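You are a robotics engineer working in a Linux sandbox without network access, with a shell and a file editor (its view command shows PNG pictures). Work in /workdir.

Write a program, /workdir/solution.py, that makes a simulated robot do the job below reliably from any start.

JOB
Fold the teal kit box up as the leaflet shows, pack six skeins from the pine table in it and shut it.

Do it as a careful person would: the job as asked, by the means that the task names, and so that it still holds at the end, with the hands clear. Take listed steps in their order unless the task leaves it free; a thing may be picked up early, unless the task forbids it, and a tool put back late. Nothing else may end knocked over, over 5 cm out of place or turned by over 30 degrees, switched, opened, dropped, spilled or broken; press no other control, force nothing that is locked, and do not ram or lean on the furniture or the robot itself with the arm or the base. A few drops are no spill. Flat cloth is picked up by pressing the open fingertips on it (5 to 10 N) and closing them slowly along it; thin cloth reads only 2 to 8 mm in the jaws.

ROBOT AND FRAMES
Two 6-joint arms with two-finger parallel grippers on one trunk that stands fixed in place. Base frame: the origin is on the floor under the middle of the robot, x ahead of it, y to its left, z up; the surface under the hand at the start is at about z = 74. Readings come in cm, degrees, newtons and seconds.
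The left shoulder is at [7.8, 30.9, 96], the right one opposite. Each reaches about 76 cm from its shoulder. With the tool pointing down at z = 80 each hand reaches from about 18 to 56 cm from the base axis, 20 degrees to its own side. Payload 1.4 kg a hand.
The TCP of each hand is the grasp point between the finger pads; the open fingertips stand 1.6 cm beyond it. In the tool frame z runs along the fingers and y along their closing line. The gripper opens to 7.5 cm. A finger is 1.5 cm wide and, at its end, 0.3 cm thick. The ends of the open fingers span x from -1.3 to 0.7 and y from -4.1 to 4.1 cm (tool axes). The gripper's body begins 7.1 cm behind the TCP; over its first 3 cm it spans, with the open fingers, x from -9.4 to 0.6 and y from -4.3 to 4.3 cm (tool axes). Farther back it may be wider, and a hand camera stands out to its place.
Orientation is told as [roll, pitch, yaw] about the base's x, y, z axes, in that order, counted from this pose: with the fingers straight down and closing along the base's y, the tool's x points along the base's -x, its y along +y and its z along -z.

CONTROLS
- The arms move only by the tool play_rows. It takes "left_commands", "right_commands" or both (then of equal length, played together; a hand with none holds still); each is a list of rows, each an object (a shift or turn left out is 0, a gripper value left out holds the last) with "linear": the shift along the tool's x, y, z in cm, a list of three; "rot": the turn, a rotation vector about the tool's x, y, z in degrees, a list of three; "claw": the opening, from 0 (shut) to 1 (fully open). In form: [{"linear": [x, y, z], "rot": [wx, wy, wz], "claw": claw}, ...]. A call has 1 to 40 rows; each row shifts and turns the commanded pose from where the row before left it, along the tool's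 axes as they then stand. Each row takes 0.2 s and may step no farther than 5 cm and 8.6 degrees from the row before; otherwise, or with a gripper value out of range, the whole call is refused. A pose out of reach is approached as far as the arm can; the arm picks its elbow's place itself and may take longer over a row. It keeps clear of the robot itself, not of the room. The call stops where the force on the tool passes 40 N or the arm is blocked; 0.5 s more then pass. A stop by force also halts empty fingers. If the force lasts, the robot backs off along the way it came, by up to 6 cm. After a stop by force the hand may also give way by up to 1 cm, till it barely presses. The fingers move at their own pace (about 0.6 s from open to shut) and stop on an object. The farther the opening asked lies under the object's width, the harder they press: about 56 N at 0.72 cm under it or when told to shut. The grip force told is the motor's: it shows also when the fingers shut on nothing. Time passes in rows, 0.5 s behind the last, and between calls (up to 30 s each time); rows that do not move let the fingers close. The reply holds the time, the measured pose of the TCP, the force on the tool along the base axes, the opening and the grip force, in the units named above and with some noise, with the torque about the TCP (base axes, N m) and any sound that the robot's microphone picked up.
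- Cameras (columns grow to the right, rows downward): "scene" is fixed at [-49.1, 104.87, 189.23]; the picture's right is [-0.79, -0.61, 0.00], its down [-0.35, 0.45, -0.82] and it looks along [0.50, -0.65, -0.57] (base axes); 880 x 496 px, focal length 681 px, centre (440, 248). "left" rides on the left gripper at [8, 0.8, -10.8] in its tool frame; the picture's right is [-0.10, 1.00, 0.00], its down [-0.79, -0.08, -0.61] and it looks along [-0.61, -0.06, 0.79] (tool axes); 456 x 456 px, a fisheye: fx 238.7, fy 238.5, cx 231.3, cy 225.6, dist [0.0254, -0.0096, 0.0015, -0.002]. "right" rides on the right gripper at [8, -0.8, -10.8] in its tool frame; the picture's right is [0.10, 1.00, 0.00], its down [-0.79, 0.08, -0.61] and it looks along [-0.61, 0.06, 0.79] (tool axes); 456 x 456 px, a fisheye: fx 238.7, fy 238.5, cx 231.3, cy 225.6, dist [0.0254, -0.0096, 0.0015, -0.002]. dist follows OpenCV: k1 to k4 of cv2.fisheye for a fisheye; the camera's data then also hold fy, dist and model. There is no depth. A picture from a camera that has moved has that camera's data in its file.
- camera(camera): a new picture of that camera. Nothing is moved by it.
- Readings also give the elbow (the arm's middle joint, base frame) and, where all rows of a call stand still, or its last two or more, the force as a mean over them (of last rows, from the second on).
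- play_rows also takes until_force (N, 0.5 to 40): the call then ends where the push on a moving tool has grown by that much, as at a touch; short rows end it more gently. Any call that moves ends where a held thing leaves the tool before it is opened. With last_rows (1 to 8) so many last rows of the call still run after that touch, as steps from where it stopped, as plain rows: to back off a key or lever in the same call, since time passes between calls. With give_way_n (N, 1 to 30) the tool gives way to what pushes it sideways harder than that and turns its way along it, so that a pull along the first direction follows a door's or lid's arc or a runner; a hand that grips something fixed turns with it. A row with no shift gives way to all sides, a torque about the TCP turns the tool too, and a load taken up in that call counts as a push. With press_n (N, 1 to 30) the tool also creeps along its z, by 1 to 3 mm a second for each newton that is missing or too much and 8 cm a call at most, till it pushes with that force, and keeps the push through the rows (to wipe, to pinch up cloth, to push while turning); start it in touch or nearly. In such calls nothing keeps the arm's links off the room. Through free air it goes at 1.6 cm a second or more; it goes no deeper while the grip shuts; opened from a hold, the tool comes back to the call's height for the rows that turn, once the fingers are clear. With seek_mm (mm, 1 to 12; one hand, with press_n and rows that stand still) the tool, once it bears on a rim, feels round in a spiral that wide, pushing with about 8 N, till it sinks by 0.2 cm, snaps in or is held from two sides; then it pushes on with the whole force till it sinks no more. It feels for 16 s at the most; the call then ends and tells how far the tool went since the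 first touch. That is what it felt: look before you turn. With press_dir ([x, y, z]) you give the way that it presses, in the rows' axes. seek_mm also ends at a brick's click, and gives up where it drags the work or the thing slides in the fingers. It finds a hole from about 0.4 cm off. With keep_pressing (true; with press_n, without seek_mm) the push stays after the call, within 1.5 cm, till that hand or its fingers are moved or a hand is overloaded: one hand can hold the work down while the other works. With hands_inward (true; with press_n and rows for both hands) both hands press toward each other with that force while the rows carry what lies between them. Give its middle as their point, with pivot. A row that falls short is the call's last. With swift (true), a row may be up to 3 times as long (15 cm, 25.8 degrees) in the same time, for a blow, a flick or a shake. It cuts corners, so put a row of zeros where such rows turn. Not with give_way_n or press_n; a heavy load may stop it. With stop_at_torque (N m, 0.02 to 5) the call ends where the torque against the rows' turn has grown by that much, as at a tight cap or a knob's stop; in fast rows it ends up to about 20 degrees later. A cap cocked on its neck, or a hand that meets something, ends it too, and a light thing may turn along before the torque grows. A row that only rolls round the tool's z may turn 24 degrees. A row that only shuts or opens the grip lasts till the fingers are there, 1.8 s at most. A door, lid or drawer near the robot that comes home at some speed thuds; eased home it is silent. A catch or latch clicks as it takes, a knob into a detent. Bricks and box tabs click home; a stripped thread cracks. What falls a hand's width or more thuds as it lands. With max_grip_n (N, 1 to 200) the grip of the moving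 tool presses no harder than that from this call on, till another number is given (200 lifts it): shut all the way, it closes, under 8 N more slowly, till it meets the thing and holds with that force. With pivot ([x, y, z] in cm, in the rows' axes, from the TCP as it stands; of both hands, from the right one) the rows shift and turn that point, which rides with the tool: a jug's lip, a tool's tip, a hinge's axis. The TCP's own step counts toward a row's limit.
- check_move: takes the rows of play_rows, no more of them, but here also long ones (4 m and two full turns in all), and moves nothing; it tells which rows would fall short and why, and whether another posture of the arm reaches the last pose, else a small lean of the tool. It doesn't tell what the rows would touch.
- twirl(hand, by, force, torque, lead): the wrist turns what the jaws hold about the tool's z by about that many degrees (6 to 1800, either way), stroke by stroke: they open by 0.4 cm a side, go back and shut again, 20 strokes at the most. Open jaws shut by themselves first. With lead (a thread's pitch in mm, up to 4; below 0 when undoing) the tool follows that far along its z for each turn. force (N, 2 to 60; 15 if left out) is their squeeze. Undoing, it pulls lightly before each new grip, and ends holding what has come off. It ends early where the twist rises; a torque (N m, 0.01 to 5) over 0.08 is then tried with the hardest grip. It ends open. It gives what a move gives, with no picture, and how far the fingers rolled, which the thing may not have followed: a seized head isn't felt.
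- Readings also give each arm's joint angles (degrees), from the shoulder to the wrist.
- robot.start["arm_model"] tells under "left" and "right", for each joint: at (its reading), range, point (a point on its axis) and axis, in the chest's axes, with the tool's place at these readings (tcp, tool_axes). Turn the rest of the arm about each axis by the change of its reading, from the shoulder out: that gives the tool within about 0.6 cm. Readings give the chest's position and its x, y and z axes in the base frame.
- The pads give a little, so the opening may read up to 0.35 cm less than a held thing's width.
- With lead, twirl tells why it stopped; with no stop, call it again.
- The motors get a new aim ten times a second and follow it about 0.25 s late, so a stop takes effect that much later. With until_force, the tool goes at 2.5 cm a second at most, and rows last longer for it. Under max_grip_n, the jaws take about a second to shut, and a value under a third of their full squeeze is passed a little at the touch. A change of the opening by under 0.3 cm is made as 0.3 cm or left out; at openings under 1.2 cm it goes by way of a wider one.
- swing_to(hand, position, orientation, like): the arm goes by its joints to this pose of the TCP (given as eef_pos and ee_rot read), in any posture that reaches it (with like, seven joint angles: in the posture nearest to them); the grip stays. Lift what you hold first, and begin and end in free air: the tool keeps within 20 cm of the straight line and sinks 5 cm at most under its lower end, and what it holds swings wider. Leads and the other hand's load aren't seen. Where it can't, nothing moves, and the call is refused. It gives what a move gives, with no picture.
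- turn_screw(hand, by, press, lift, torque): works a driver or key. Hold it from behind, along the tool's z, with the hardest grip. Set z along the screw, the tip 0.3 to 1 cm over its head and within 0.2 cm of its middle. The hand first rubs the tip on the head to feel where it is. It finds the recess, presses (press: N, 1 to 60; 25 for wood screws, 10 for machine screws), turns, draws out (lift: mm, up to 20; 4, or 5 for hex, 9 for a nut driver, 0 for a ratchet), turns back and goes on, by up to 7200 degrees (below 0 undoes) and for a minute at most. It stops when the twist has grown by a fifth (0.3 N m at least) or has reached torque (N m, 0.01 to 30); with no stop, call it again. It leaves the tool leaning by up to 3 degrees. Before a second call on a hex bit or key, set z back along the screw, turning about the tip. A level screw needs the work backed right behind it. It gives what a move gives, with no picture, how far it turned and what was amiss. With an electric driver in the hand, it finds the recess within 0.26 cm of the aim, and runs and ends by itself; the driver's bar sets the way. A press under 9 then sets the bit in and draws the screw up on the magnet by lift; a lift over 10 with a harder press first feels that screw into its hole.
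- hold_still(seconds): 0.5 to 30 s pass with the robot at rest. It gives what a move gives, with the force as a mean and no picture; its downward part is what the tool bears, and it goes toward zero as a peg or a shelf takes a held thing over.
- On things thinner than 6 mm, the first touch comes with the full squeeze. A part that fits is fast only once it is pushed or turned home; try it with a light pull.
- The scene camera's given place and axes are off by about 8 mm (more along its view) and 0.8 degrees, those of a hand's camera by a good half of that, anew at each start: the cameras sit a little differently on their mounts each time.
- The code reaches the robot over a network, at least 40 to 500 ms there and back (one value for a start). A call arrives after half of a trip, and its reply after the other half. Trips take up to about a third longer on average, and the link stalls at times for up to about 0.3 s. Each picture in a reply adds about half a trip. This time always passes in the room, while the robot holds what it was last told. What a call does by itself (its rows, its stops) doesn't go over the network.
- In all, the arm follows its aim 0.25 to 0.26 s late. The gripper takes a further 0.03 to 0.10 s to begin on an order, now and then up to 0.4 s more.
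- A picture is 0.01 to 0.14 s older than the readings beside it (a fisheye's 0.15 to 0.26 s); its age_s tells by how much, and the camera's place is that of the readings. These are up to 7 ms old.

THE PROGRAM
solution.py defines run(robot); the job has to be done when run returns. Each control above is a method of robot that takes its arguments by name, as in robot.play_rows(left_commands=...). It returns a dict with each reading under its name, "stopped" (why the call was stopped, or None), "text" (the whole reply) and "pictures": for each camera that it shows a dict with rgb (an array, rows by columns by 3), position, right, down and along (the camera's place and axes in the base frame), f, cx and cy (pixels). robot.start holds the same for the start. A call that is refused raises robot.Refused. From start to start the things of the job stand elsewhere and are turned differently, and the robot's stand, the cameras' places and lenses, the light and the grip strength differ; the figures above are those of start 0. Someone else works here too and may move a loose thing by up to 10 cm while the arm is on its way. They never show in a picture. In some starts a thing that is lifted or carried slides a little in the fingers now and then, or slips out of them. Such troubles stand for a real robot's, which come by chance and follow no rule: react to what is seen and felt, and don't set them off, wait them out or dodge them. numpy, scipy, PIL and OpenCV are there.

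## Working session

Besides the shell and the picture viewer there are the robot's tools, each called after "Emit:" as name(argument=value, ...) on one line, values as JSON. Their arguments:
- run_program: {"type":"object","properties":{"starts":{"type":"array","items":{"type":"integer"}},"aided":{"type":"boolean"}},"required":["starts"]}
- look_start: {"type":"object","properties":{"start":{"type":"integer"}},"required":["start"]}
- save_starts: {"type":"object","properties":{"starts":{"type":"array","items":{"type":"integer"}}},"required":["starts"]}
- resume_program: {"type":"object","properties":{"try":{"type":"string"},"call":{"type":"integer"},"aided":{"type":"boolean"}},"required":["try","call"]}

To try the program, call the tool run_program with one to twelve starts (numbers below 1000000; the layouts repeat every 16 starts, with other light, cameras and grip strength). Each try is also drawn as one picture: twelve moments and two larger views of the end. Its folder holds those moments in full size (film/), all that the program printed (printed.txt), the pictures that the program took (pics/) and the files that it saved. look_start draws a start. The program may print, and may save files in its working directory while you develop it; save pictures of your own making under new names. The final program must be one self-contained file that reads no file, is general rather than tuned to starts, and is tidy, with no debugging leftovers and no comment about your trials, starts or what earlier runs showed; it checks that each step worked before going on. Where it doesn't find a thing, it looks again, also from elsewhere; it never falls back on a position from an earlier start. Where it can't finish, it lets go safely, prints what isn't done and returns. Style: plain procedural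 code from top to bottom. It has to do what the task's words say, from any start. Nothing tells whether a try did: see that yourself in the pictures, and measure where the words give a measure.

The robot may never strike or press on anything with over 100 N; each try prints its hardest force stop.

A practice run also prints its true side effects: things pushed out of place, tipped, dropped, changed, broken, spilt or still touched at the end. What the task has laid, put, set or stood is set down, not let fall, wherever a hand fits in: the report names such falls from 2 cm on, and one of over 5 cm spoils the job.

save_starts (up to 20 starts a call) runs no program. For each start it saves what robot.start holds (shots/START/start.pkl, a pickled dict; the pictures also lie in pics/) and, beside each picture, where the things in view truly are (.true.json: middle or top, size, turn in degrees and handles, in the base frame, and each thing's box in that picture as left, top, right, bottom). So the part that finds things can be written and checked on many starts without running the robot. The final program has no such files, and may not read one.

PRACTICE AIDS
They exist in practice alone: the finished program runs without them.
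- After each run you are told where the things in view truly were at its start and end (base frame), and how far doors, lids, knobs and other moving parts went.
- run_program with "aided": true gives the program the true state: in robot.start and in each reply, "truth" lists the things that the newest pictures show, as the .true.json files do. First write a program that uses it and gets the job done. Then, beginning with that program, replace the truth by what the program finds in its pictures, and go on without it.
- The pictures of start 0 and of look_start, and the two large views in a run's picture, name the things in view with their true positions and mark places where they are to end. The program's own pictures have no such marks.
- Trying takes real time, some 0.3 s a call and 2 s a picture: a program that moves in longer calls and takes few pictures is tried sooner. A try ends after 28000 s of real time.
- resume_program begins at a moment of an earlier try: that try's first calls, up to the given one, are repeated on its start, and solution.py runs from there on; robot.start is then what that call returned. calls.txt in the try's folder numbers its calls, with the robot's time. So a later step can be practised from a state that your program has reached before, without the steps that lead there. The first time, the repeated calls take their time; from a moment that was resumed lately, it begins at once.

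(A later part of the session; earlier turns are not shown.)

```bash
cd /workdir/dev; cat base.py model.py motion2.py
```

```text
import pickle, time
import numpy as np
import cv2
from scipy.spatial.transform import Rotation as Rot

HANDS = ('left', 'right')
DOWN = np.diag([-1., 1., -1.])
TABLE = 74.0
S = {}          # run state


def rot(axis, deg):
    axis = np.asarray(axis, float)
    return Rot.from_rotvec(axis / np.linalg.norm(axis) * deg, degrees=True).as_matrix()


def Rx(a): return rot([1, 0, 0], a)
def Ry(a): return rot([0, 1, 0], a)
def Rz(a): return rot([0, 0, 1], a)


def frame(R=np.eye(3), p=(0, 0, 0)):
    T = np.eye(4)
    T[:3, :3] = R
    T[:3, 3] = p
    return T


def inv(T):
    return frame(T[:3, :3].T, -T[:3, :3].T @ T[:3, 3])


def apply(T, p):
    return np.asarray(p, float) @ T[:3, :3].T + T[:3, 3]


def rotvec(R):
    return Rot.from_matrix(R).as_rotvec(degrees=True)


def from_rotvec(v):
    return Rot.from_rotvec(v, degrees=True).as_matrix()


def read_pose(r, h):
    return frame(Rot.from_euler('xyz', r[h + '_ee_rot'], degrees=True).as_matrix() @ DOWN, r[h + '_eef_pos'])


def joints(r, h):
    return np.array(r[h + '_joint angles'], float)[[0, 1, 3, 4, 5, 6]]


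def arm_of(start, h):
    m = start['arm_model'][h]
    k = [0, 1, 3, 4, 5, 6]
    chest = frame(np.array(start['chest axes']).T, start['chest position'])
    axes = np.array(m['axis'])[k] @ chest[:3, :3].T
    return dict(at=np.array(m['at'])[k], range=np.array(m['range'])[k], point=apply(chest, np.array(m['point'])[k]),
                axis=axes / np.linalg.norm(axes, axis=1)[:, None],
                tool=chest @ frame(Rot.from_matrix(np.array(m['tool_axes']).T).as_matrix(), m['tcp']))


def fk(arm, q, full=False):
    T = np.eye(4)
    pts, axs, Ts = [], [], []
    for a, p, d in zip(arm['axis'], arm['point'], np.radians(np.asarray(q) - arm['at'])):
        pts.append(apply(T, p))
        axs.append(T[:3, :3] @ a)
        R = cv2.Rodrigues(a * d)[0]
        T = T @ frame(R, p - R @ p)
        Ts.append(T)
    T = T @ arm['tool']
    return (T, np.array(pts), np.array(axs)) if full else T


def jacobian(arm, q):
    T, pts, axs = fk(arm, q, True)
    return T, np.vstack([np.cross(axs, T[:3, 3] - pts).T, axs.T])


def ik(arm, goal, q=None, steps=0):
    """Joint angles for a pose of the TCP, and by how many degrees (or cm of reach) they miss the arm's range."""
    if 'zero' not in arm:
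        arm['zero'] = fk(arm, [0, 0, 90, 0, 90, 0], True)
    T0, p, a = arm['zero']
    wrist0 = np.array([p[4, 0], p[5, 1], p[5, 2]])
    wrist = apply(goal @ inv(T0), wrist0) - p[0]
    turn = np.degrees(np.arctan2(wrist[1], wrist[0]))
    R = Rz(-turn) @ goal[:3, :3] @ T0[:3, :3].T
    pitch, yaw, roll = Rot.from_matrix(R).as_euler('YZX', degrees=True)
    flat = lambda v: complex(v[2], v[0])
    upper, fore = flat(p[2] - p[1]), flat(p[3] - p[2])
    span = complex(wrist[2], np.hypot(*wrist[:2])) - flat(p[1] - p[0]) - flat(wrist0 - p[3]) * np.exp(1j * np.radians(pitch))
    bend = np.arccos(np.clip((abs(span)**2 - abs(upper)**2 - abs(fore)**2) / (2 * abs(upper) * abs(fore)), -1, 1)) - np.angle(fore / upper)
    lean = np.degrees(np.angle(span / (upper + fore * np.exp(1j * bend))))
    bend = np.degrees(bend)
    q = np.array([turn * a[0, 2], lean, 90 + bend, pitch - lean - bend, 90 + yaw * a[4, 2], roll * a[5, 0]])
    held = np.clip(q, *arm['range'].T)
    return held, np.abs(q - held).max() + max(0, abs(span) - abs(upper) - abs(fore)) * 10


def blend(A, B, s):
    return frame(A[:3, :3] @ from_rotvec(rotvec(A[:3, :3].T @ B[:3, :3]) * s), A[:3, 3] + (B[:3, 3] - A[:3, 3]) * s)


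def cam_frame(pic):
    return frame(Rot.from_matrix(np.array([pic['right'], pic['down'], pic['along']]).T).as_matrix(), pic['position'])


def project(pic, P):
    """Pixels of points given in the camera's axes."""
    P = np.asarray(P, float)
    if 'dist' not in pic:
        return P[..., :2] / P[..., 2:] * pic['f'] + [pic['cx'], pic['cy']]
    r = np.hypot(P[..., 0], P[..., 1]) + 1e-9
    t = np.arctan2(r, P[..., 2])
    k = pic['dist']
    td = t * (1 + k[0] * t**2 + k[1] * t**4 + k[2] * t**6 + k[3] * t**8)
    return P[..., :2] * (td / r)[..., None] * [pic['f'], pic['fy']] + [pic['cx'], pic['cy']]


def rays(pic, uv):
    """Unit rays in the camera's axes."""
    uv = np.asarray(uv, float)
    xy = (uv - [pic['cx'], pic['cy']]) / [pic['f'], pic.get('fy', pic['f'])]
    if 'dist' not in pic:
        d = np.concatenate([xy, np.ones_like(xy[..., :1])], -1)
        return d / np.linalg.norm(d, axis=-1, keepdims=True)
    td = np.linalg.norm(xy, axis=-1) + 1e-9
    k, t = pic['dist'], td.copy()
    for _ in range(6):
        t = td / (1 + k[0] * t**2 + k[1] * t**4 + k[2] * t**6 + k[3] * t**8)
    return np.concatenate([xy * (np.sin(t) / td)[..., None], np.cos(t)[..., None]], -1)


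# ---------------------------------------------------------------- the card
# Box axes: origin on the table under the middle of the floor panel, x toward the lid, y to the left.
CARD = 0.25


def mirrored(half):
    return half + [(x, -y) for x, y in half[::-1]]


def panel_table():
    """name -> (parent, point on the crease, way from the crease into the panel, outline)."""
    P = {'floor': (None, None, None, mirrored([(-6.9, 9.65), (6.9, 9.65)])),
         'front': ('floor', (-6.9, 0), (-1, 0), mirrored([(-11.6, 9.65), (-6.9, 9.65)])),
         'rim': ('front', (-11.6, 0), (-1, 0), mirrored([(-12.3, 9.35), (-11.6, 9.35)])),
         'inner': ('rim', (-12.3, 0), (-1, 0), mirrored([(-16.75, 3.65), (-17.0, 3.8), (-17.0, 6.8), (-16.75, 6.95), (-16.75, 9.2), (-12.3, 9.35)])),
         'back': ('floor', (6.9, 0), (1, 0), mirrored([(6.9, 9.65), (11.6, 9.65)])),
         'lid': ('back', (11.6, 0), (1, 0), mirrored([(11.6, 9.3), (24.4, 9.3)])),
         'flap': ('lid', (24.4, 0), (1, 0), mirrored([(24.4, 8.7), (28.2, 7.6)]))}
    for s, n in ((1, 'L'), (-1, 'R')):
        def side(points):
            return [(x, s * y) for x, y in points][::s]
        P['side' + n] = ('floor', (0, 9.65 * s), (0, s), side([(-6.55, 14.35), (6.55, 14.35), (6.55, 9.65), (-6.55, 9.65)]))
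        P['fear' + n] = ('side' + n, (-6.55, 0), (-1, 0), side([(-12.4, 13.2), (-10.8, 14.2), (-6.55, 14.2), (-6.55, 9.95), (-12.4, 9.95)]))
        P['bear' + n] = ('side' + n, (6.55, 0), (1, 0), side([(6.55, 14.2), (10.3, 14.2), (11.9, 13.2), (11.9, 9.95), (6.55, 9.95)]))
        P['wing' + n] = ('lid', (0, 9.3 * s), (0, s), side([(12.3, 9.3), (12.3, 9.8), (13.6, 11.4), (16.4, 13.1), (22.3, 13.1), (23.8, 9.7), (23.8, 9.3)]))
    return P


PANELS = panel_table()
CREASES = [n for n in PANELS if n != 'floor']
SLOTS = [[(-6.6, 3.45), (-6.05, 3.45), (-6.05, 7.15), (-6.6, 7.15)], [(-6.6, -7.15), (-6.05, -7.15), (-6.05, -3.45), (-6.6, -3.45)]]


def panel_frames(angles):
    """name -> the transform that takes the flat blank's points to where that panel has them now."""
    F = {'floor': np.eye(4)}
    for n in CREASES:
        parent, at, way, _ = PANELS[n]
        R = cv2.Rodrigues(np.array([way[1], -way[0], 0.]) * np.radians(angles.get(n, 0.)))[0]
        c = np.array([at[0], at[1], CARD / 2])
        F[n] = F[parent] @ frame(R, c - R @ c)
    return F

TIP = np.array([0, 0, 1.6])
CAL7 = {'left': ([-0.09, 0.69, -0.17, -0.1, 0.57, -1.6], [0.43, 0.06, 0.09, 0.54, -0.6, -0.65]),
        'right': ([-1.28, 1.05, -0.26, 0.96, -1.45, -2.67], [0.04, 0.05, -0.05, -0.37, 0.0, -0.13])}
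NAMES = {'right side': 'sideR', 'left side': 'sideL', 'right front ear': 'fearR', 'left front ear': 'fearL', 'right back ear': 'bearR',
         'left back ear': 'bearL', 'front wall': 'front', 'wall top': 'rim', 'inner wall': 'inner', 'back wall': 'back', 'lid': 'lid',
         'lid flap': 'flap', 'left lid wing': 'wingL', 'right lid wing': 'wingR'}


def log(*a):
    with open('/dev/null' if S.get('dry') else 'log.txt', 'a') as f:
        print(*[np.round(x, 2).tolist() if isinstance(x, (np.ndarray, float)) else x for x in a], file=None if S.get('dry') else f)


def begin(robot):
    r = robot.start
    S.update(robot=robot, r=r, cmd={h: read_pose(r, h) for h in HANDS}, shots=[], calls=0, ang={})
    if 'arm_model' in r:
        S['arm'] = {h: arm_of(r, h) for h in HANDS}
    else:
        S['arm'] = pickle.load(open('/workdir/runs/003_start7/shots.pkl', 'rb'))['arm']
    S['off'] = {h: np.array(CAL7[h][0]) for h in HANDS}
    S.update(aim={}, q={}, slack={})
    resync()
    S['box'] = frame(Rz(1.75), [38.8, 3.0, 74.0])
    S['stage'] = ''
    if r['time'] > 0:
        import glob
        for f in sorted(glob.glob('/workdir/runs/*/state_*.pkl'))[::-1]:
            d = pickle.load(open(f, 'rb'))
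            if abs(d['r']['time'] - r['time']) < 1.5 and np.allclose(d['r']['left_eef_pos'], r['left_eef_pos'], atol=.1) and np.allclose(d['r']['right_eef_pos'], r['right_eef_pos'], atol=.1):
                S.update(d); log('resumed', f); break
        else:
            log('NO STATE')
    truth(r)


def mark(tag):
    S['stage'] = tag
    if S.get('dry'): return log('MARK', tag, S['calls'])
    log('MARK', tag, 'call', S['calls'], 'time', S['r']['time'])
    pickle.dump({k: v for k, v in S.items() if k not in ('robot', 'shots')}, open(f'state_{tag}.pkl', 'wb'))


def truth(r):
    seen = {}
    for t in r.get('truth', []):
        if t['name'] == 'teal kit box':
            S['tbox'] = t['centre'] + [t['yaw'] + 90, t['tilt']]
        elif t['name'][13:] in NAMES:
            seen[NAMES[t['name'][13:]]] = t['now']
    for t in r.get('truth', []):
        for n, d in (('lid', 11.1), ('lid flap', 19.4)):
            if t['name'] == 'teal kit box ' + n and 'back' not in seen and 'tbox' in S and abs(seen.get('lid', S['ang'].get('lid', 0))) < 400:
                p = apply(inv(frame(Rz(S['tbox'][3]), [S['tbox'][0], S['tbox'][1], 74])), t['centre'])
                F = panel_frames(dict(S['ang'], **seen, back=0))[NAMES[n]]; c = apply(F, [6.9 + d, 0, .125])
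                seen['back'] = np.degrees(np.angle(complex(p[0] - 6.9, p[2] - .125) / complex(c[0] - 6.9, c[2] - .125)))
    S['ang'].update(seen)
    S['seen'] = seen
    return seen


def rebox():
    if S.get('dry'): return
    x, y, z, a, tilt = S['tbox']
    S['box'] = frame(Rz(a), [x, y, 74])


def true_pose(h):
    q, arm = joints(S['r'], h), S['arm'][h]
    return read_pose(S['r'], h) @ inv(fk(arm, q)) @ fk(arm, q + S['off'][h])


def tip(h):
    return apply(inv(S['box']) @ true_pose(h), TIP + [0, S['aim'][h]['y'], 0])


def say(tag='', hands=HANDS):
    if S.get('dry'): return
    r = S['r']
    log(f"{S['calls']}", tag, *[f"{h[0]} {' '.join('%.2f' % v for v in tip(h))} F{' '.join('%.1f' % v for v in felt(h))} o{r[h + '_opening']:.1f}" for h in hands],
        'box', *S.get('tbox'), '|', ' '.join(f'{k}={v:.0f}' for k, v in sorted(S['ang'].items()) if abs(v) > .6 and k in S['seen']))


STIFF = np.array([80., 80, 80, 10, 10, 10])
DRAG = np.array([.2, .65, .45, .3, .33, .3])


def at(p, head=0., lean=0., spin=0., gap=0., finger=0, push=(0, 0, 0), R=None, tilt=0.):
    """Waypoint in box axes: a fingertip at p, fingers leaning by `lean` toward `head`, jaws `gap` apart, pushing with `push` N."""
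    R = Rz(head) @ Ry(-lean) @ Rz(spin) @ DOWN @ Ry(tilt) if R is None else R
    B = S['box']
    return dict(T=B @ frame(R, p) @ frame(p=[0, -finger * gap / 2, 0]), gap=gap, y=finger * gap / 2, push=B[:3, :3] @ np.array(push, float))


def between(a, b, s):
    return {k: blend(a[k], b[k], s) if k == 'T' else a[k] + (b[k] - a[k]) * s for k in a}


def command_for(h, w):
    arm = S['arm'][h]
    q, e = ik(arm, w['T'] @ frame(p=-TIP), S['q'][h])
    if e > .3 and S.get('said') != S['calls']:
        S['said'] = S['calls']; log('UNREACHABLE', S['calls'] + 1, h, apply(inv(S['box']), w['T'][:3, 3]), q.round(), e)
    S['slack'][h] = np.clip(S['slack'][h] + (q - S['q'][h]) * 2, -DRAG, DRAG)
    S['q'][h] = q
    _, pts, axs = fk(arm, q, True)
    torque = np.cross(axs, apply(w['T'], [0, w['y'], 0]) - pts) @ w['push'] / 100
    S.setdefault('qc', {})[h] = q + np.degrees(torque / STIFF)
    return fk(arm, q - S['off'][h] + S['slack'][h] + np.degrees(torque / STIFF))


def play(paths, **opts):
    n = max(len(p) for p in paths.values())
    steps, worst, aims = [], {}, dict(S['aim'])
    last = dict(S['cmd'])
    for k in range(n):
        ws = {h: p[min(k, len(p) - 1)] for h, p in paths.items()}
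        G = {h: command_for(h, w) for h, w in ws.items()}
        if S.get('dry'):
            for key, v in clearance({**S['q'], **S['qc']}, {h: ws.get(h, S['aim'][h])['gap'] for h in HANDS}).items():
                worst[key] = min(worst.get(key, v), v)
        m = max(int(max(np.linalg.norm(rotvec(last[h][:3, :3].T @ G[h][:3, :3])) / 8.4, np.linalg.norm(last[h][:3, 3] - G[h][:3, 3]) / 4.8)) + 1 for h in G)
        steps += [{h: (blend(last[h], G[h], (i + 1) / m), ws[h]) for h in G} for i in range(m)]
        last = G
    bad = [f'{k} {v[0]:.1f} {v[1]}' for k, v in worst.items() if v[0] < (4.5 if k == 'hands' else 4.5 if k[0] == 'p' else -4)]
    if bad: log('TIGHT', S['calls'] + 1, *bad)
    i = 0
    while i < len(steps):
        args = {h + '_commands': [] for h in paths}
        for step in steps[i:i + 40]:
            for h, (G, w) in step.items():
                D = inv(S['cmd'][h]) @ G
                args[h + '_commands'].append({'linear': D[:3, 3].tolist(), 'rot': rotvec(D[:3, :3]).tolist(), 'claw': float(np.clip(w['gap'] / 7.5, 0, 1))})
                S['cmd'][h], S['aim'][h] = G, w
        r = S['r'] = S['robot'].play_rows(**args, **opts)
        S['calls'] += 1
        truth(r)
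        extra = [l for l in r['text'].split('\n') if not l.startswith(('time', 'left_', 'right_', 'chest', 'left joints', 'right joints', 'stops so', 'stopped in'))]
        if any(extra): log('TEXT', extra)
        if r['stopped'] or 'out of reach' in r['text']:
            log('STOPPED', r['stopped'])
            resync([h for h in HANDS if r['stopped'] or h + ' hand out of reach' in r['text']])
            if 'out of reach' in r['text']: raise SystemExit
            if 'held thing' in r['stopped']:
                i += int(r['stopped'].split('row ')[1].split()[0])
                rest = steps[min(i, len(steps) - 1):]
                lead = {h: aims[h] for h in HANDS if h not in paths}
                return play({**{h: [st[h][1] for st in rest] for h in paths}, **{h: [w] for h, w in lead.items()}}, **opts)
            break
        i += 40
    return r


def resync(hands=HANDS):
    for h in hands:
        S['cmd'][h] = read_pose(S['r'], h)
        S['q'][h] = joints(S['r'], h) + S['off'][h]
        S['slack'][h] = np.zeros(6)
        S['aim'][h] = dict(T=true_pose(h) @ frame(p=TIP), gap=S['aim'].get(h, {}).get('gap', S['r'][h + '_opening']), y=0., push=np.zeros(3))


def move(left=None, right=None, speed=15., **opts):
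    goals = {h: (g if isinstance(g, list) else [g]) for h, g in (('left', left), ('right', right)) if g is not None}
    paths = {h: [] for h in goals}
    now = {h: S['aim'][h] for h in goals}
    for k in range(max(len(g) for g in goals.values())):
        to = {h: g[min(k, len(g) - 1)] for h, g in goals.items()}
        n = 1
        for h in goals:
            D = inv(now[h]['T']) @ to[h]['T']
            n = max(n, np.linalg.norm(D[:3, 3]) / (speed * .2), np.linalg.norm(rotvec(D[:3, :3])) / min(7.5, speed * .8),
                    np.linalg.norm(now[h]['push'] - to[h]['push']) / 5, abs(now[h]['gap'] - to[h]['gap']) / 2.5)
        n = int(np.ceil(n))
        for h in goals:
            paths[h] += [between(now[h], to[h], (i + 1) / n) for i in range(n)]
        now = to
    return play(paths, **opts)


def felt(h):
    """Force that the fingertip exerts, from the joints' give (box axes)."""
    arm = S['arm'][h]
    q = ik(arm, read_pose(S['r'], h), joints(S['r'], h))[0]
    give = ik(arm, S['cmd'][h], q)[0] - q
    T, pts, axs = fk(arm, q, True)
    J = np.cross(axs, apply(T, TIP + [0, S['aim'][h]['y'], 0]) - pts) / 100
    A = np.degrees(J / STIFF[:, None]) / DRAG[:, None]
    return S['box'][:3, :3].T @ np.linalg.lstsq(A, (give - S['slack'][h] * .7) / DRAG, rcond=None)[0]


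def shot(cam, tag=''):
    if S.get('dry'): S['calls'] += 1; return
    r = S['robot'].camera(camera=cam)
    S['calls'] += 1
    pic = r['pictures'][cam]
    truth(r)
    S['shots'].append(dict(cam=cam, tag=tag, pic=pic, truth=r.get('truth'), ang=dict(S['ang']), tbox=S.get('tbox'),
                           r={k: v for k, v in S['r'].items() if k not in ('pictures', 'truth')}, cmd=dict(S['cmd'])))
    pickle.dump(dict(shots=S['shots'], arm=S.get('arm')), open('shots.pkl', 'wb'))
    return pic
```

```bash
cd /workdir/dev; cat f1.py f2.py f4.py f5.py
```

```text
HAND = {1: 'left', -1: 'right'}
def sind(a): return np.sin(np.radians(a))
def cosd(a): return np.cos(np.radians(a))
def go(s, ws, **k): return move(**{HAND[s]: ws}, **k)
def mat(s, p, head=0., lean=0., spin=0., gap=0., finger=0, push=(0, 0, 0), tilt=0.):
    """As at(), told for the left hand and mirrored for the right."""
    m = np.array([1, s, 1])
    return at(np.array(p) * m, head * s, lean, spin * s, gap, finger * s, np.array(push) * m, tilt=tilt)
def park(s): go(s, mat(s, [-4, 22, 16], -90, 10, 90, 7.5))
def hold(s, x, y, force=22, head=-90, lean=30, spin=90, brace=(0, 0)):
    w = lambda z, f=0, k=0: mat(s, [x, y, z], head, lean, spin, push=(k * brace[0], k * brace[1], -f))
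    go(s, w(10)); go(s, [w(1), w(-.2, 3), w(-.2, force), w(-.2, force, 1)], speed=8)
    S['hold' + HAND[s]] = [w(-.2), w(10)]
def unhold(s): go(s, S['hold' + HAND[s]])

def fold_side(s, top=160):
    H = [HAND[s]]
    t = lambda p, lean, f=(0, 0, 0): mat(s, p, -90, lean, 90, 7.5, 1, f)
    arc = lambda a, r=4.7: np.array([0, 9.65 + r * cosd(a), r * sind(a)])
    z0 = np.array([0, -.3, -.42])
    go(s, [t([0, 15.5, 8], 8), t([0, 15.5, 1.5], 8)])
    go(s, [t([0, 15.2, -.4], 8, [0, 0, -2]), t(arc(0) + z0, 8, [0, -2, -2]), t(arc(0) + z0, 8, [0, -9, -1])], speed=5); say('edge', H)
    go(s, [t(arc(5) + z0, 8, [0, -10, 2.5]), t(arc(24) + z0, 8, [0, -10, 2.5])], speed=8); say('lift', H)
    go(s, [t(arc(10) + z0, 8, [0, -4, 1]), t([0, 15.5, .5], 20), t([0, 15.5, 0], 40)]); say('rest', H)
    go(s, [t([0, 15.2, -.4], 40, [0, 0, -1.5]), t([0, 13.3, -.4], 40, [0, -4, -1])], speed=5); say('under', H)
    f = lambda a, n, u: [0, -(n * cosd(a) + u * sind(a)), -n * sind(a) + u * cosd(a)]
    w = lambda a, r, n, u: t(arc(a, r) + [0, 0, -.3], 40, f(a, n, u))
    go(s, [w(20, 4.3, 4, 3.5), w(35, 4.1, 3, 4), w(50, 3.7, 2, 4)] + [w(a, 3.7, 0, 4) for a in np.linspace(65, 132, 6)], speed=8); say('135', H)
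    go(s, [w(140, 3.7, 0, 8), w(148, 3.7, 0, 11), w(top, 3.7, 0, 11)], speed=5); say('top', H); wait(4); say('top', H); wait(6); say('top', H)
    go(s, [w(a, 3.7, 0, 0) for a in (top - 20, top - 40, 70)] + [t([0, 13, 9], 20)], speed=10); say('free', H)


def wait(n):
    S['r'] = S['robot'].hold_still(seconds=n); truth(S['r']); S['calls'] += 1

def fold_ear(s, e, top, first=40):
    """e = -1 front, +1 back."""
    H = [HAND[s]]
    def w(a, gap=0., z=2.5, off=0.):
        d = np.array([e * cosd(a), -sind(a), 0]); n = np.array([-e * sind(a), -cosd(a), 0])
        return mat(s, np.array([e * 6.55, 9.75, z]) + 3.2 * d - off * n, 0, 0, np.degrees(np.arctan2(d[1], d[0])), gap)
    a0 = first if e < 0 else 0
    if e < 0:
        o = lambda z, x=-10.3, y=14, gap=7.5: mat(s, [x, y, z], 0, 0, a0 - 180, gap, -1)
        go(s, [o(8), o(2.5)]); say('down', H)
        go(s, [o(2.5, -9.8, 10.8, 4), w(a0, .6)], speed=5)
    else:
        go(s, [w(a0, 5.5, 8, .8), w(a0, 5.5, 2.5, .8)]); say('down', H)
        go(s, w(a0, .6), speed=5)
    grip(s, 0); say('pinch', H)
    go(s, [w(a) for a in np.linspace(a0, top, 10)], speed=8); wait(6); say('top', H)
    go(s, [w(a) for a in np.linspace(top, top * .6, 5)], speed=8)
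    go(s, [w(top * .6, 3), w(top * .6, 3, 8)], speed=10); say('free', H)

def lift_front(s, y=3):
    H = [HAND[s]]
    t = lambda x, z, f=(0, 0), lean=8, gap=7.5: mat(s, [x, y, z], 0, lean, -90, gap, -1, [f[0], 0, f[1]], np.interp(z, [4, 8], [0, -10]))
    go(s, [t(-13, 8), t(-14, 2.5), t(-17.6, 1.5)]); shot(H[0], 'edge')
    go(s, [t(-17.4, -.3, (0, -4)), t(-16.6, -.3, (2, -4)), t(-16.6, -.3, (8, -2))], speed=5); say('edge', H)
    def w(a, n, u=3):
        return t(-6.9 - 9.6 * cosd(a), 9.6 * sind(a) - .3, (n * cosd(a) + u * sind(a), u * cosd(a) - n * sind(a)), gap=np.interp(a, [30, 60], [7.5, 3]))
    for a, n, u in ((12, 8, 1.5), (25, 8, 2.5), (40, 8, 2.5), (55, 7, 2.5), (70, 6, 2.5), (90, 5, 2.5)):
        go(s, [w(a - 7, n, u), w(a, n, u)], speed=8); say(a, H)
    shot(H[0], 'up')
    wait(4)
    go(s, [w(75, 0, 0), t(-13, 8, gap=3), t(-13, 13, gap=3)]); say('free', H)

def roll_front(s, y=3):
    H = [HAND[s]]
    t = lambda x, z, f=(0, 0), gap=4.5, lean=0: mat(s, [x, y, z], 0, lean, -90, gap, 1, [f[0], 0, f[1]], -10)
    go(s, [t(-14.3, 11, gap=0), t(-14.3, 5.5, gap=0)])
    go(s, [t(-12, 6.6, (1.5, 0), 0), t(-9.5, 7.8, (2, 0), 2), t(-7, 8.2, (2, 0), 4.5)], speed=8); say('push', H)
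    w = lambda a, u=4.5, gap=4.5, r=3.7: t(-6.7 + r * sind(a), 4.8 + r * cosd(a), (u * cosd(a), -u * sind(a)), gap)
    for a in (20, 45, 70, 90):
        go(s, [w(a - 10), w(a)], speed=6); say(a, H)
    shot(H[0], 'flat'); shot(HAND[-s], 'flat'); mark('half')
    go(s, t(-3.1, 3.6, (0, -4), 4.6), speed=6); say('down', H)
    go(s, t(-3.6, 2.4, (0, -4), 3.6), speed=6); say('down', H); shot(H[0], 'down')
    go(s, t(-4.0, 1.3, (0, -2), 3.1), speed=6); say('down', H)
    go(s, [t(-5.0, 1.3, (0, 0), 2.1), t(-6.5, 1.3, (0, 0), 0)], speed=3, max_grip_n=40); wait(2); say('shut', H); shot(H[0], 'shut')
    go(s, t(-5.0, 1.3, (0, 0), 3.1), speed=3); wait(1); say('open', H)
    go(s, t(-5.0, 12, (0, 0), 3.1)); say('free', H); shot(H[0], 'free')

def grip(s, gap, force=200):
    S['r'] = S['robot'].play_rows(**{HAND[s] + '_commands': [{'claw': gap / 7.5}]}, max_grip_n=force); truth(S['r']); S['calls'] += 1
    S['aim'][HAND[s]] = dict(S['aim'][HAND[s]], gap=gap)

def turned(w, axis, deg, about, push=None):
    B = S['box']; R = rot(axis, deg); c = np.array(about, float)
    return dict(w, T=B @ frame(R, c - R @ c) @ inv(B) @ w['T'], push=w['push'] if push is None else B[:3, :3] @ np.array(push, float))

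def tip_forward(s, top=45):
    H = [HAND[s]]
    w = lambda z, gap: mat(s, [1, 9.85, z], 0, 0, 0, gap, tilt=20)
    go(s, [w(8, 4), w(1.8, 4)]); grip(s, 0); say('pinch', H)
    p = w(1.8, 0)
    for a in np.linspace(0, top, 4)[1:]:
        go(s, [turned(p, [0, 1, 0], -b, [-6.9, 0, 0], [0, 0, -min(b / 3, 6)]) for b in (a - 8, a)], speed=8); say(a, H)
    wait(5); say('top', H); shot(HAND[-s]); shot('scene')
    go(s, [turned(p, [0, 1, 0], -b, [-6.9, 0, 0]) for b in np.linspace(top, 0, 6)], speed=8); say('back', H)
    grip(s, 4); go(s, w(8, 4)); say('free', H); shot(HAND[-s])

def push_front(s, y=3):
    H = [HAND[s]]
    t = lambda x, z, f=(0, 0), lean=8, gap=3: mat(s, [x, y, z], 0, lean, -90, gap, -1, [f[0], 0, f[1]], np.interp(z, [2, 6], [0, -10]))
    def w(a, n, u=3, r=9.6):
        return t(-6.9 - r * cosd(a), r * sind(a) - 2, (n * cosd(a) + u * sind(a), u * cosd(a) - n * sind(a)))
    go(s, [t(-16.4, 6, lean=4), t(-16.4, 2.3, lean=4)])
    for a, n, u in ((30, 3, 1), (45, 3, 2.5), (60, 2, 2.5), (75, 1, 2.5), (90, 0, 3)):
        go(s, [w(a - 7, n, u), w(a, n, u)], speed=8); say(a, H)
    wait(4); shot(H[0], 'up')
    go(s, [w(75, 0, 0), t(-13, 8), t(-12, 13)]); say('free', H)

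def crease_rim(s, y=2, top=118):
    H = [HAND[s]]
    def w(front, way, gap=0., f=(0, 0), r=3.2):
        return mat(s, [-6.9 - 4.7 * cosd(front) - r * cosd(way), y, .13 + 4.7 * sind(front) + r * sind(way)], 0, 90 - way, -90, gap, 0, [f[0], 0, f[1]])
    t = lambda x, z: mat(s, [x, y, z], 0, 0, -90, 7.5, -1)
    go(s, [t(-14.3, 12), t(-14.3, 6.2)]); go(s, [t(-13, 6.2), w(65, 85, 3)], speed=6); grip(s, 0); say('pinch', H)
    go(s, [w(55, 90, 0, (0, -3)), w(35, 95, 0, (0, -5))], speed=8); say('', H)
    go(s, [w(8, 100, 0, (0, -6)), w(5, top, 0, (0, -6))], speed=8); say('', H); wait(5); shot(HAND[-s])
    go(s, [w(25, top), w(55, 115)], speed=8); say('', H)
    grip(s, 4); go(s, [w(55, 110, 4, r=5), mat(s, [-9, y, 11], 0, 0, -90, 4)]); say('free', H); shot(HAND[-s])

def roll_front(s, y=3):
    H = [HAND[s]]
    t = lambda x, z, f=(0, 0), gap=4.5, lean=0: mat(s, [x, y, z], 0, lean, -90, gap, 1, [f[0], 0, f[1]], -10)
    def w(front, way, u, gap=4.5, r=3.9):
        return t(-6.9 - 4.7 * cosd(front) - r * cosd(way) - .3 * sind(way), .13 + 4.7 * sind(front) + r * sind(way) - .1 * cosd(way), (u * sind(way), u * cosd(way)), gap)
    go(s, [t(-12, 11, gap=2), t(-12, 7, gap=2)])
    for a in ((55, 115, 1), (70, 138, 2), (82, 160, 3), (86, 180, 3.5)):
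        go(s, w(*a), speed=6); say(a, H)
    shot(H[0], 'flat'); shot(HAND[-s], 'flat'); mark('half')
    go(s, t(-3.1, 3.6, (0, -4), 4.3), speed=6); say('down', H)
    go(s, t(-3.6, 2.4, (0, -4), 3.5), speed=6); say('down', H); shot(H[0], 'down')
    go(s, t(-4.0, 1.3, (0, -2), 3.1), speed=6); say('down', H)
    go(s, [t(-5.0, 1.3, (0, 0), 2.1), t(-6.3, 1.3, (0, 0), .7)], speed=3); grip(s, 0); wait(2); say('shut', H); shot(H[0], 'shut')
    go(s, t(-5.0, 1.3, (0, 0), 3.1), speed=3); wait(1); say('open', H)
    go(s, t(-5.0, 12, (0, 0), 3.1)); say('free', H); shot(H[0], 'free')

def lift_front(s, y=3):
    H = [HAND[s]]
    a0 = S['ang'].get('front', 21)
    t = lambda x, z, f=(0, 0), lean=0, gap=3: mat(s, [x, y, z], 0, lean, -90, gap, -1, [f[0], 0, f[1]], np.interp(z, [2, 6], [0, -10]))
    e = lambda a, n, u, r=9.85: t(-6.9 - r * cosd(a), r * sind(a) - 1.7, (n, u))
    go(s, [t(-17.4, 6), t(-17.4, 9.85 * sind(a0) - 1.7)])
    go(s, [e(a0, 0, 0), e(a0 + 2, 3, 2)], speed=5); say('edge', H)
    for a, n, u in ((35, 3, 3), (50, 3, 2), (65, 3, 1), (80, 3, 0), (92, 3, 0)):
        go(s, [e(a - 7, n, u), e(a, n, u)], speed=8); say(a, H)
    wait(4)
    go(s, [e(70, 0, 0), t(-14.3, 7)]); say('free', H)

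def roll_virgin(s, y=3):
    H = [HAND[s]]
    t = lambda x, z, f=(0, 0), gap=4.5, lean=0, finger=1: mat(s, [x, y, z], 0, lean, -90, gap, finger, [f[0], 0, f[1]], -10)
    w = lambda a, n, u, gap=0., r=3.9: t(-6.9 + r * sind(a) - .3 * cosd(a), 4.83 + r * cosd(a) + .1 * sind(a), (n * cosd(a) - u * sind(a), -n * sind(a) - u * cosd(a)), gap)
    go(s, [t(-14.3, 10, gap=3, finger=-1), t(-14.3, 10, gap=0), t(-14.3, 10, gap=0), t(-14.3, 6.1, gap=0)])
    go(s, [t(-12.4, 6.6, gap=0), t(-10, 8.1, (1.5, 0), 0), w(0, 2.5, 0)], speed=8); say('up', H)
    for a, n, u, g in ((20, 6, 2, 0), (45, 6, 2, 2), (70, 6, 1, 4.3), (90, 6, 0, 4.6)):
        go(s, w(a, n, u, g), speed=6); say(a, H)
    shot(H[0], 'flat'); mark('half')
    go(s, t(-7.3, 3.6, (0, -6), 4.1, 0, -1), speed=6); say('down', H)
    go(s, t(-7.3, 2.6, (0, -6), 3.8, 0, -1), speed=6); say('down', H)
    go(s, t(-7.25, 1.6, (0, -4), 3.4, 0, -1), speed=6); say('down', H); shot(H[0], 'down')
    go(s, t(-7.25, 1.3, (0, -2), 2.5, 0, -1), speed=6); say('down', H)
    go(s, [t(-7.1, 1.3, (0, 0), 1.2, 0, -1)], speed=3); say('down', H); grip(s, 0); wait(2); say('shut', H); shot(H[0], 'shut'); mark('shut')
    go(s, t(-5.0, 1.3, (0, 0), 3.1), speed=3); wait(1); say('open', H)
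    go(s, t(-5.0, 12, (0, 0), 3.1)); say('free', H); shot(H[0], 'free')

MIR = np.diag([1., -1., 1.])
def on(s, name, angles, p, way, face=1, gap=0., off=0., finger=0, push=(0, 0, 0)):
    """Left-hand waypoint (mirrored for s=-1): tip at blank point p of a panel, fingers pointing along `way` in its plane."""
    F = panel_frames(angles)[name]
    z = np.array([cosd(way), sind(way), 0]); y = np.array([0, 0, face])
    R = F[:3, :3] @ np.array([np.cross(y, z), y, z]).T
    q = apply(F, [p[0], p[1], CARD / 2 + off])
    M = MIR if s < 0 else np.eye(3)
    return at(M @ q, R=M @ R @ M, gap=gap, finger=finger * s, push=M @ np.array(push, float))

def reach(s, ws):
    h = HAND[s]; arm = S['arm'][h]; q = None; out = []
    for w in ws:
        q, e = ik(arm, w['T'] @ frame(p=-TIP), q)
        lim = np.minimum(q - arm['range'][:, 0], arm['range'][:, 1] - q)
        X = spheres(h, q, w['gap']); Y = X[X[:, 4] > 0]
        plat = (np.linalg.norm(np.maximum(np.abs(X[:, :3] - [0, 0, 87.5]) - [15, 38, 2.5], 0), axis=1) - X[:, 3]).min()
        print('  q', q.round(), 'err %.1f lim %.0f j%d tab %.1f plat %.1f' % (e, lim.min(), lim.argmin() + 1, (Y[:, 2] - Y[:, 3] - TABLE).min(), plat))
        out.append((q, w['gap']))
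    return out
def apart(s, A, B):
    print('  apart', [('%.1f' % v[0], v[1]) for v in [clearance({HAND[s]: a[0], HAND[-s]: b[0]}, {HAND[s]: a[1], HAND[-s]: b[1]})['hands'] for a in A for b in B]])
```

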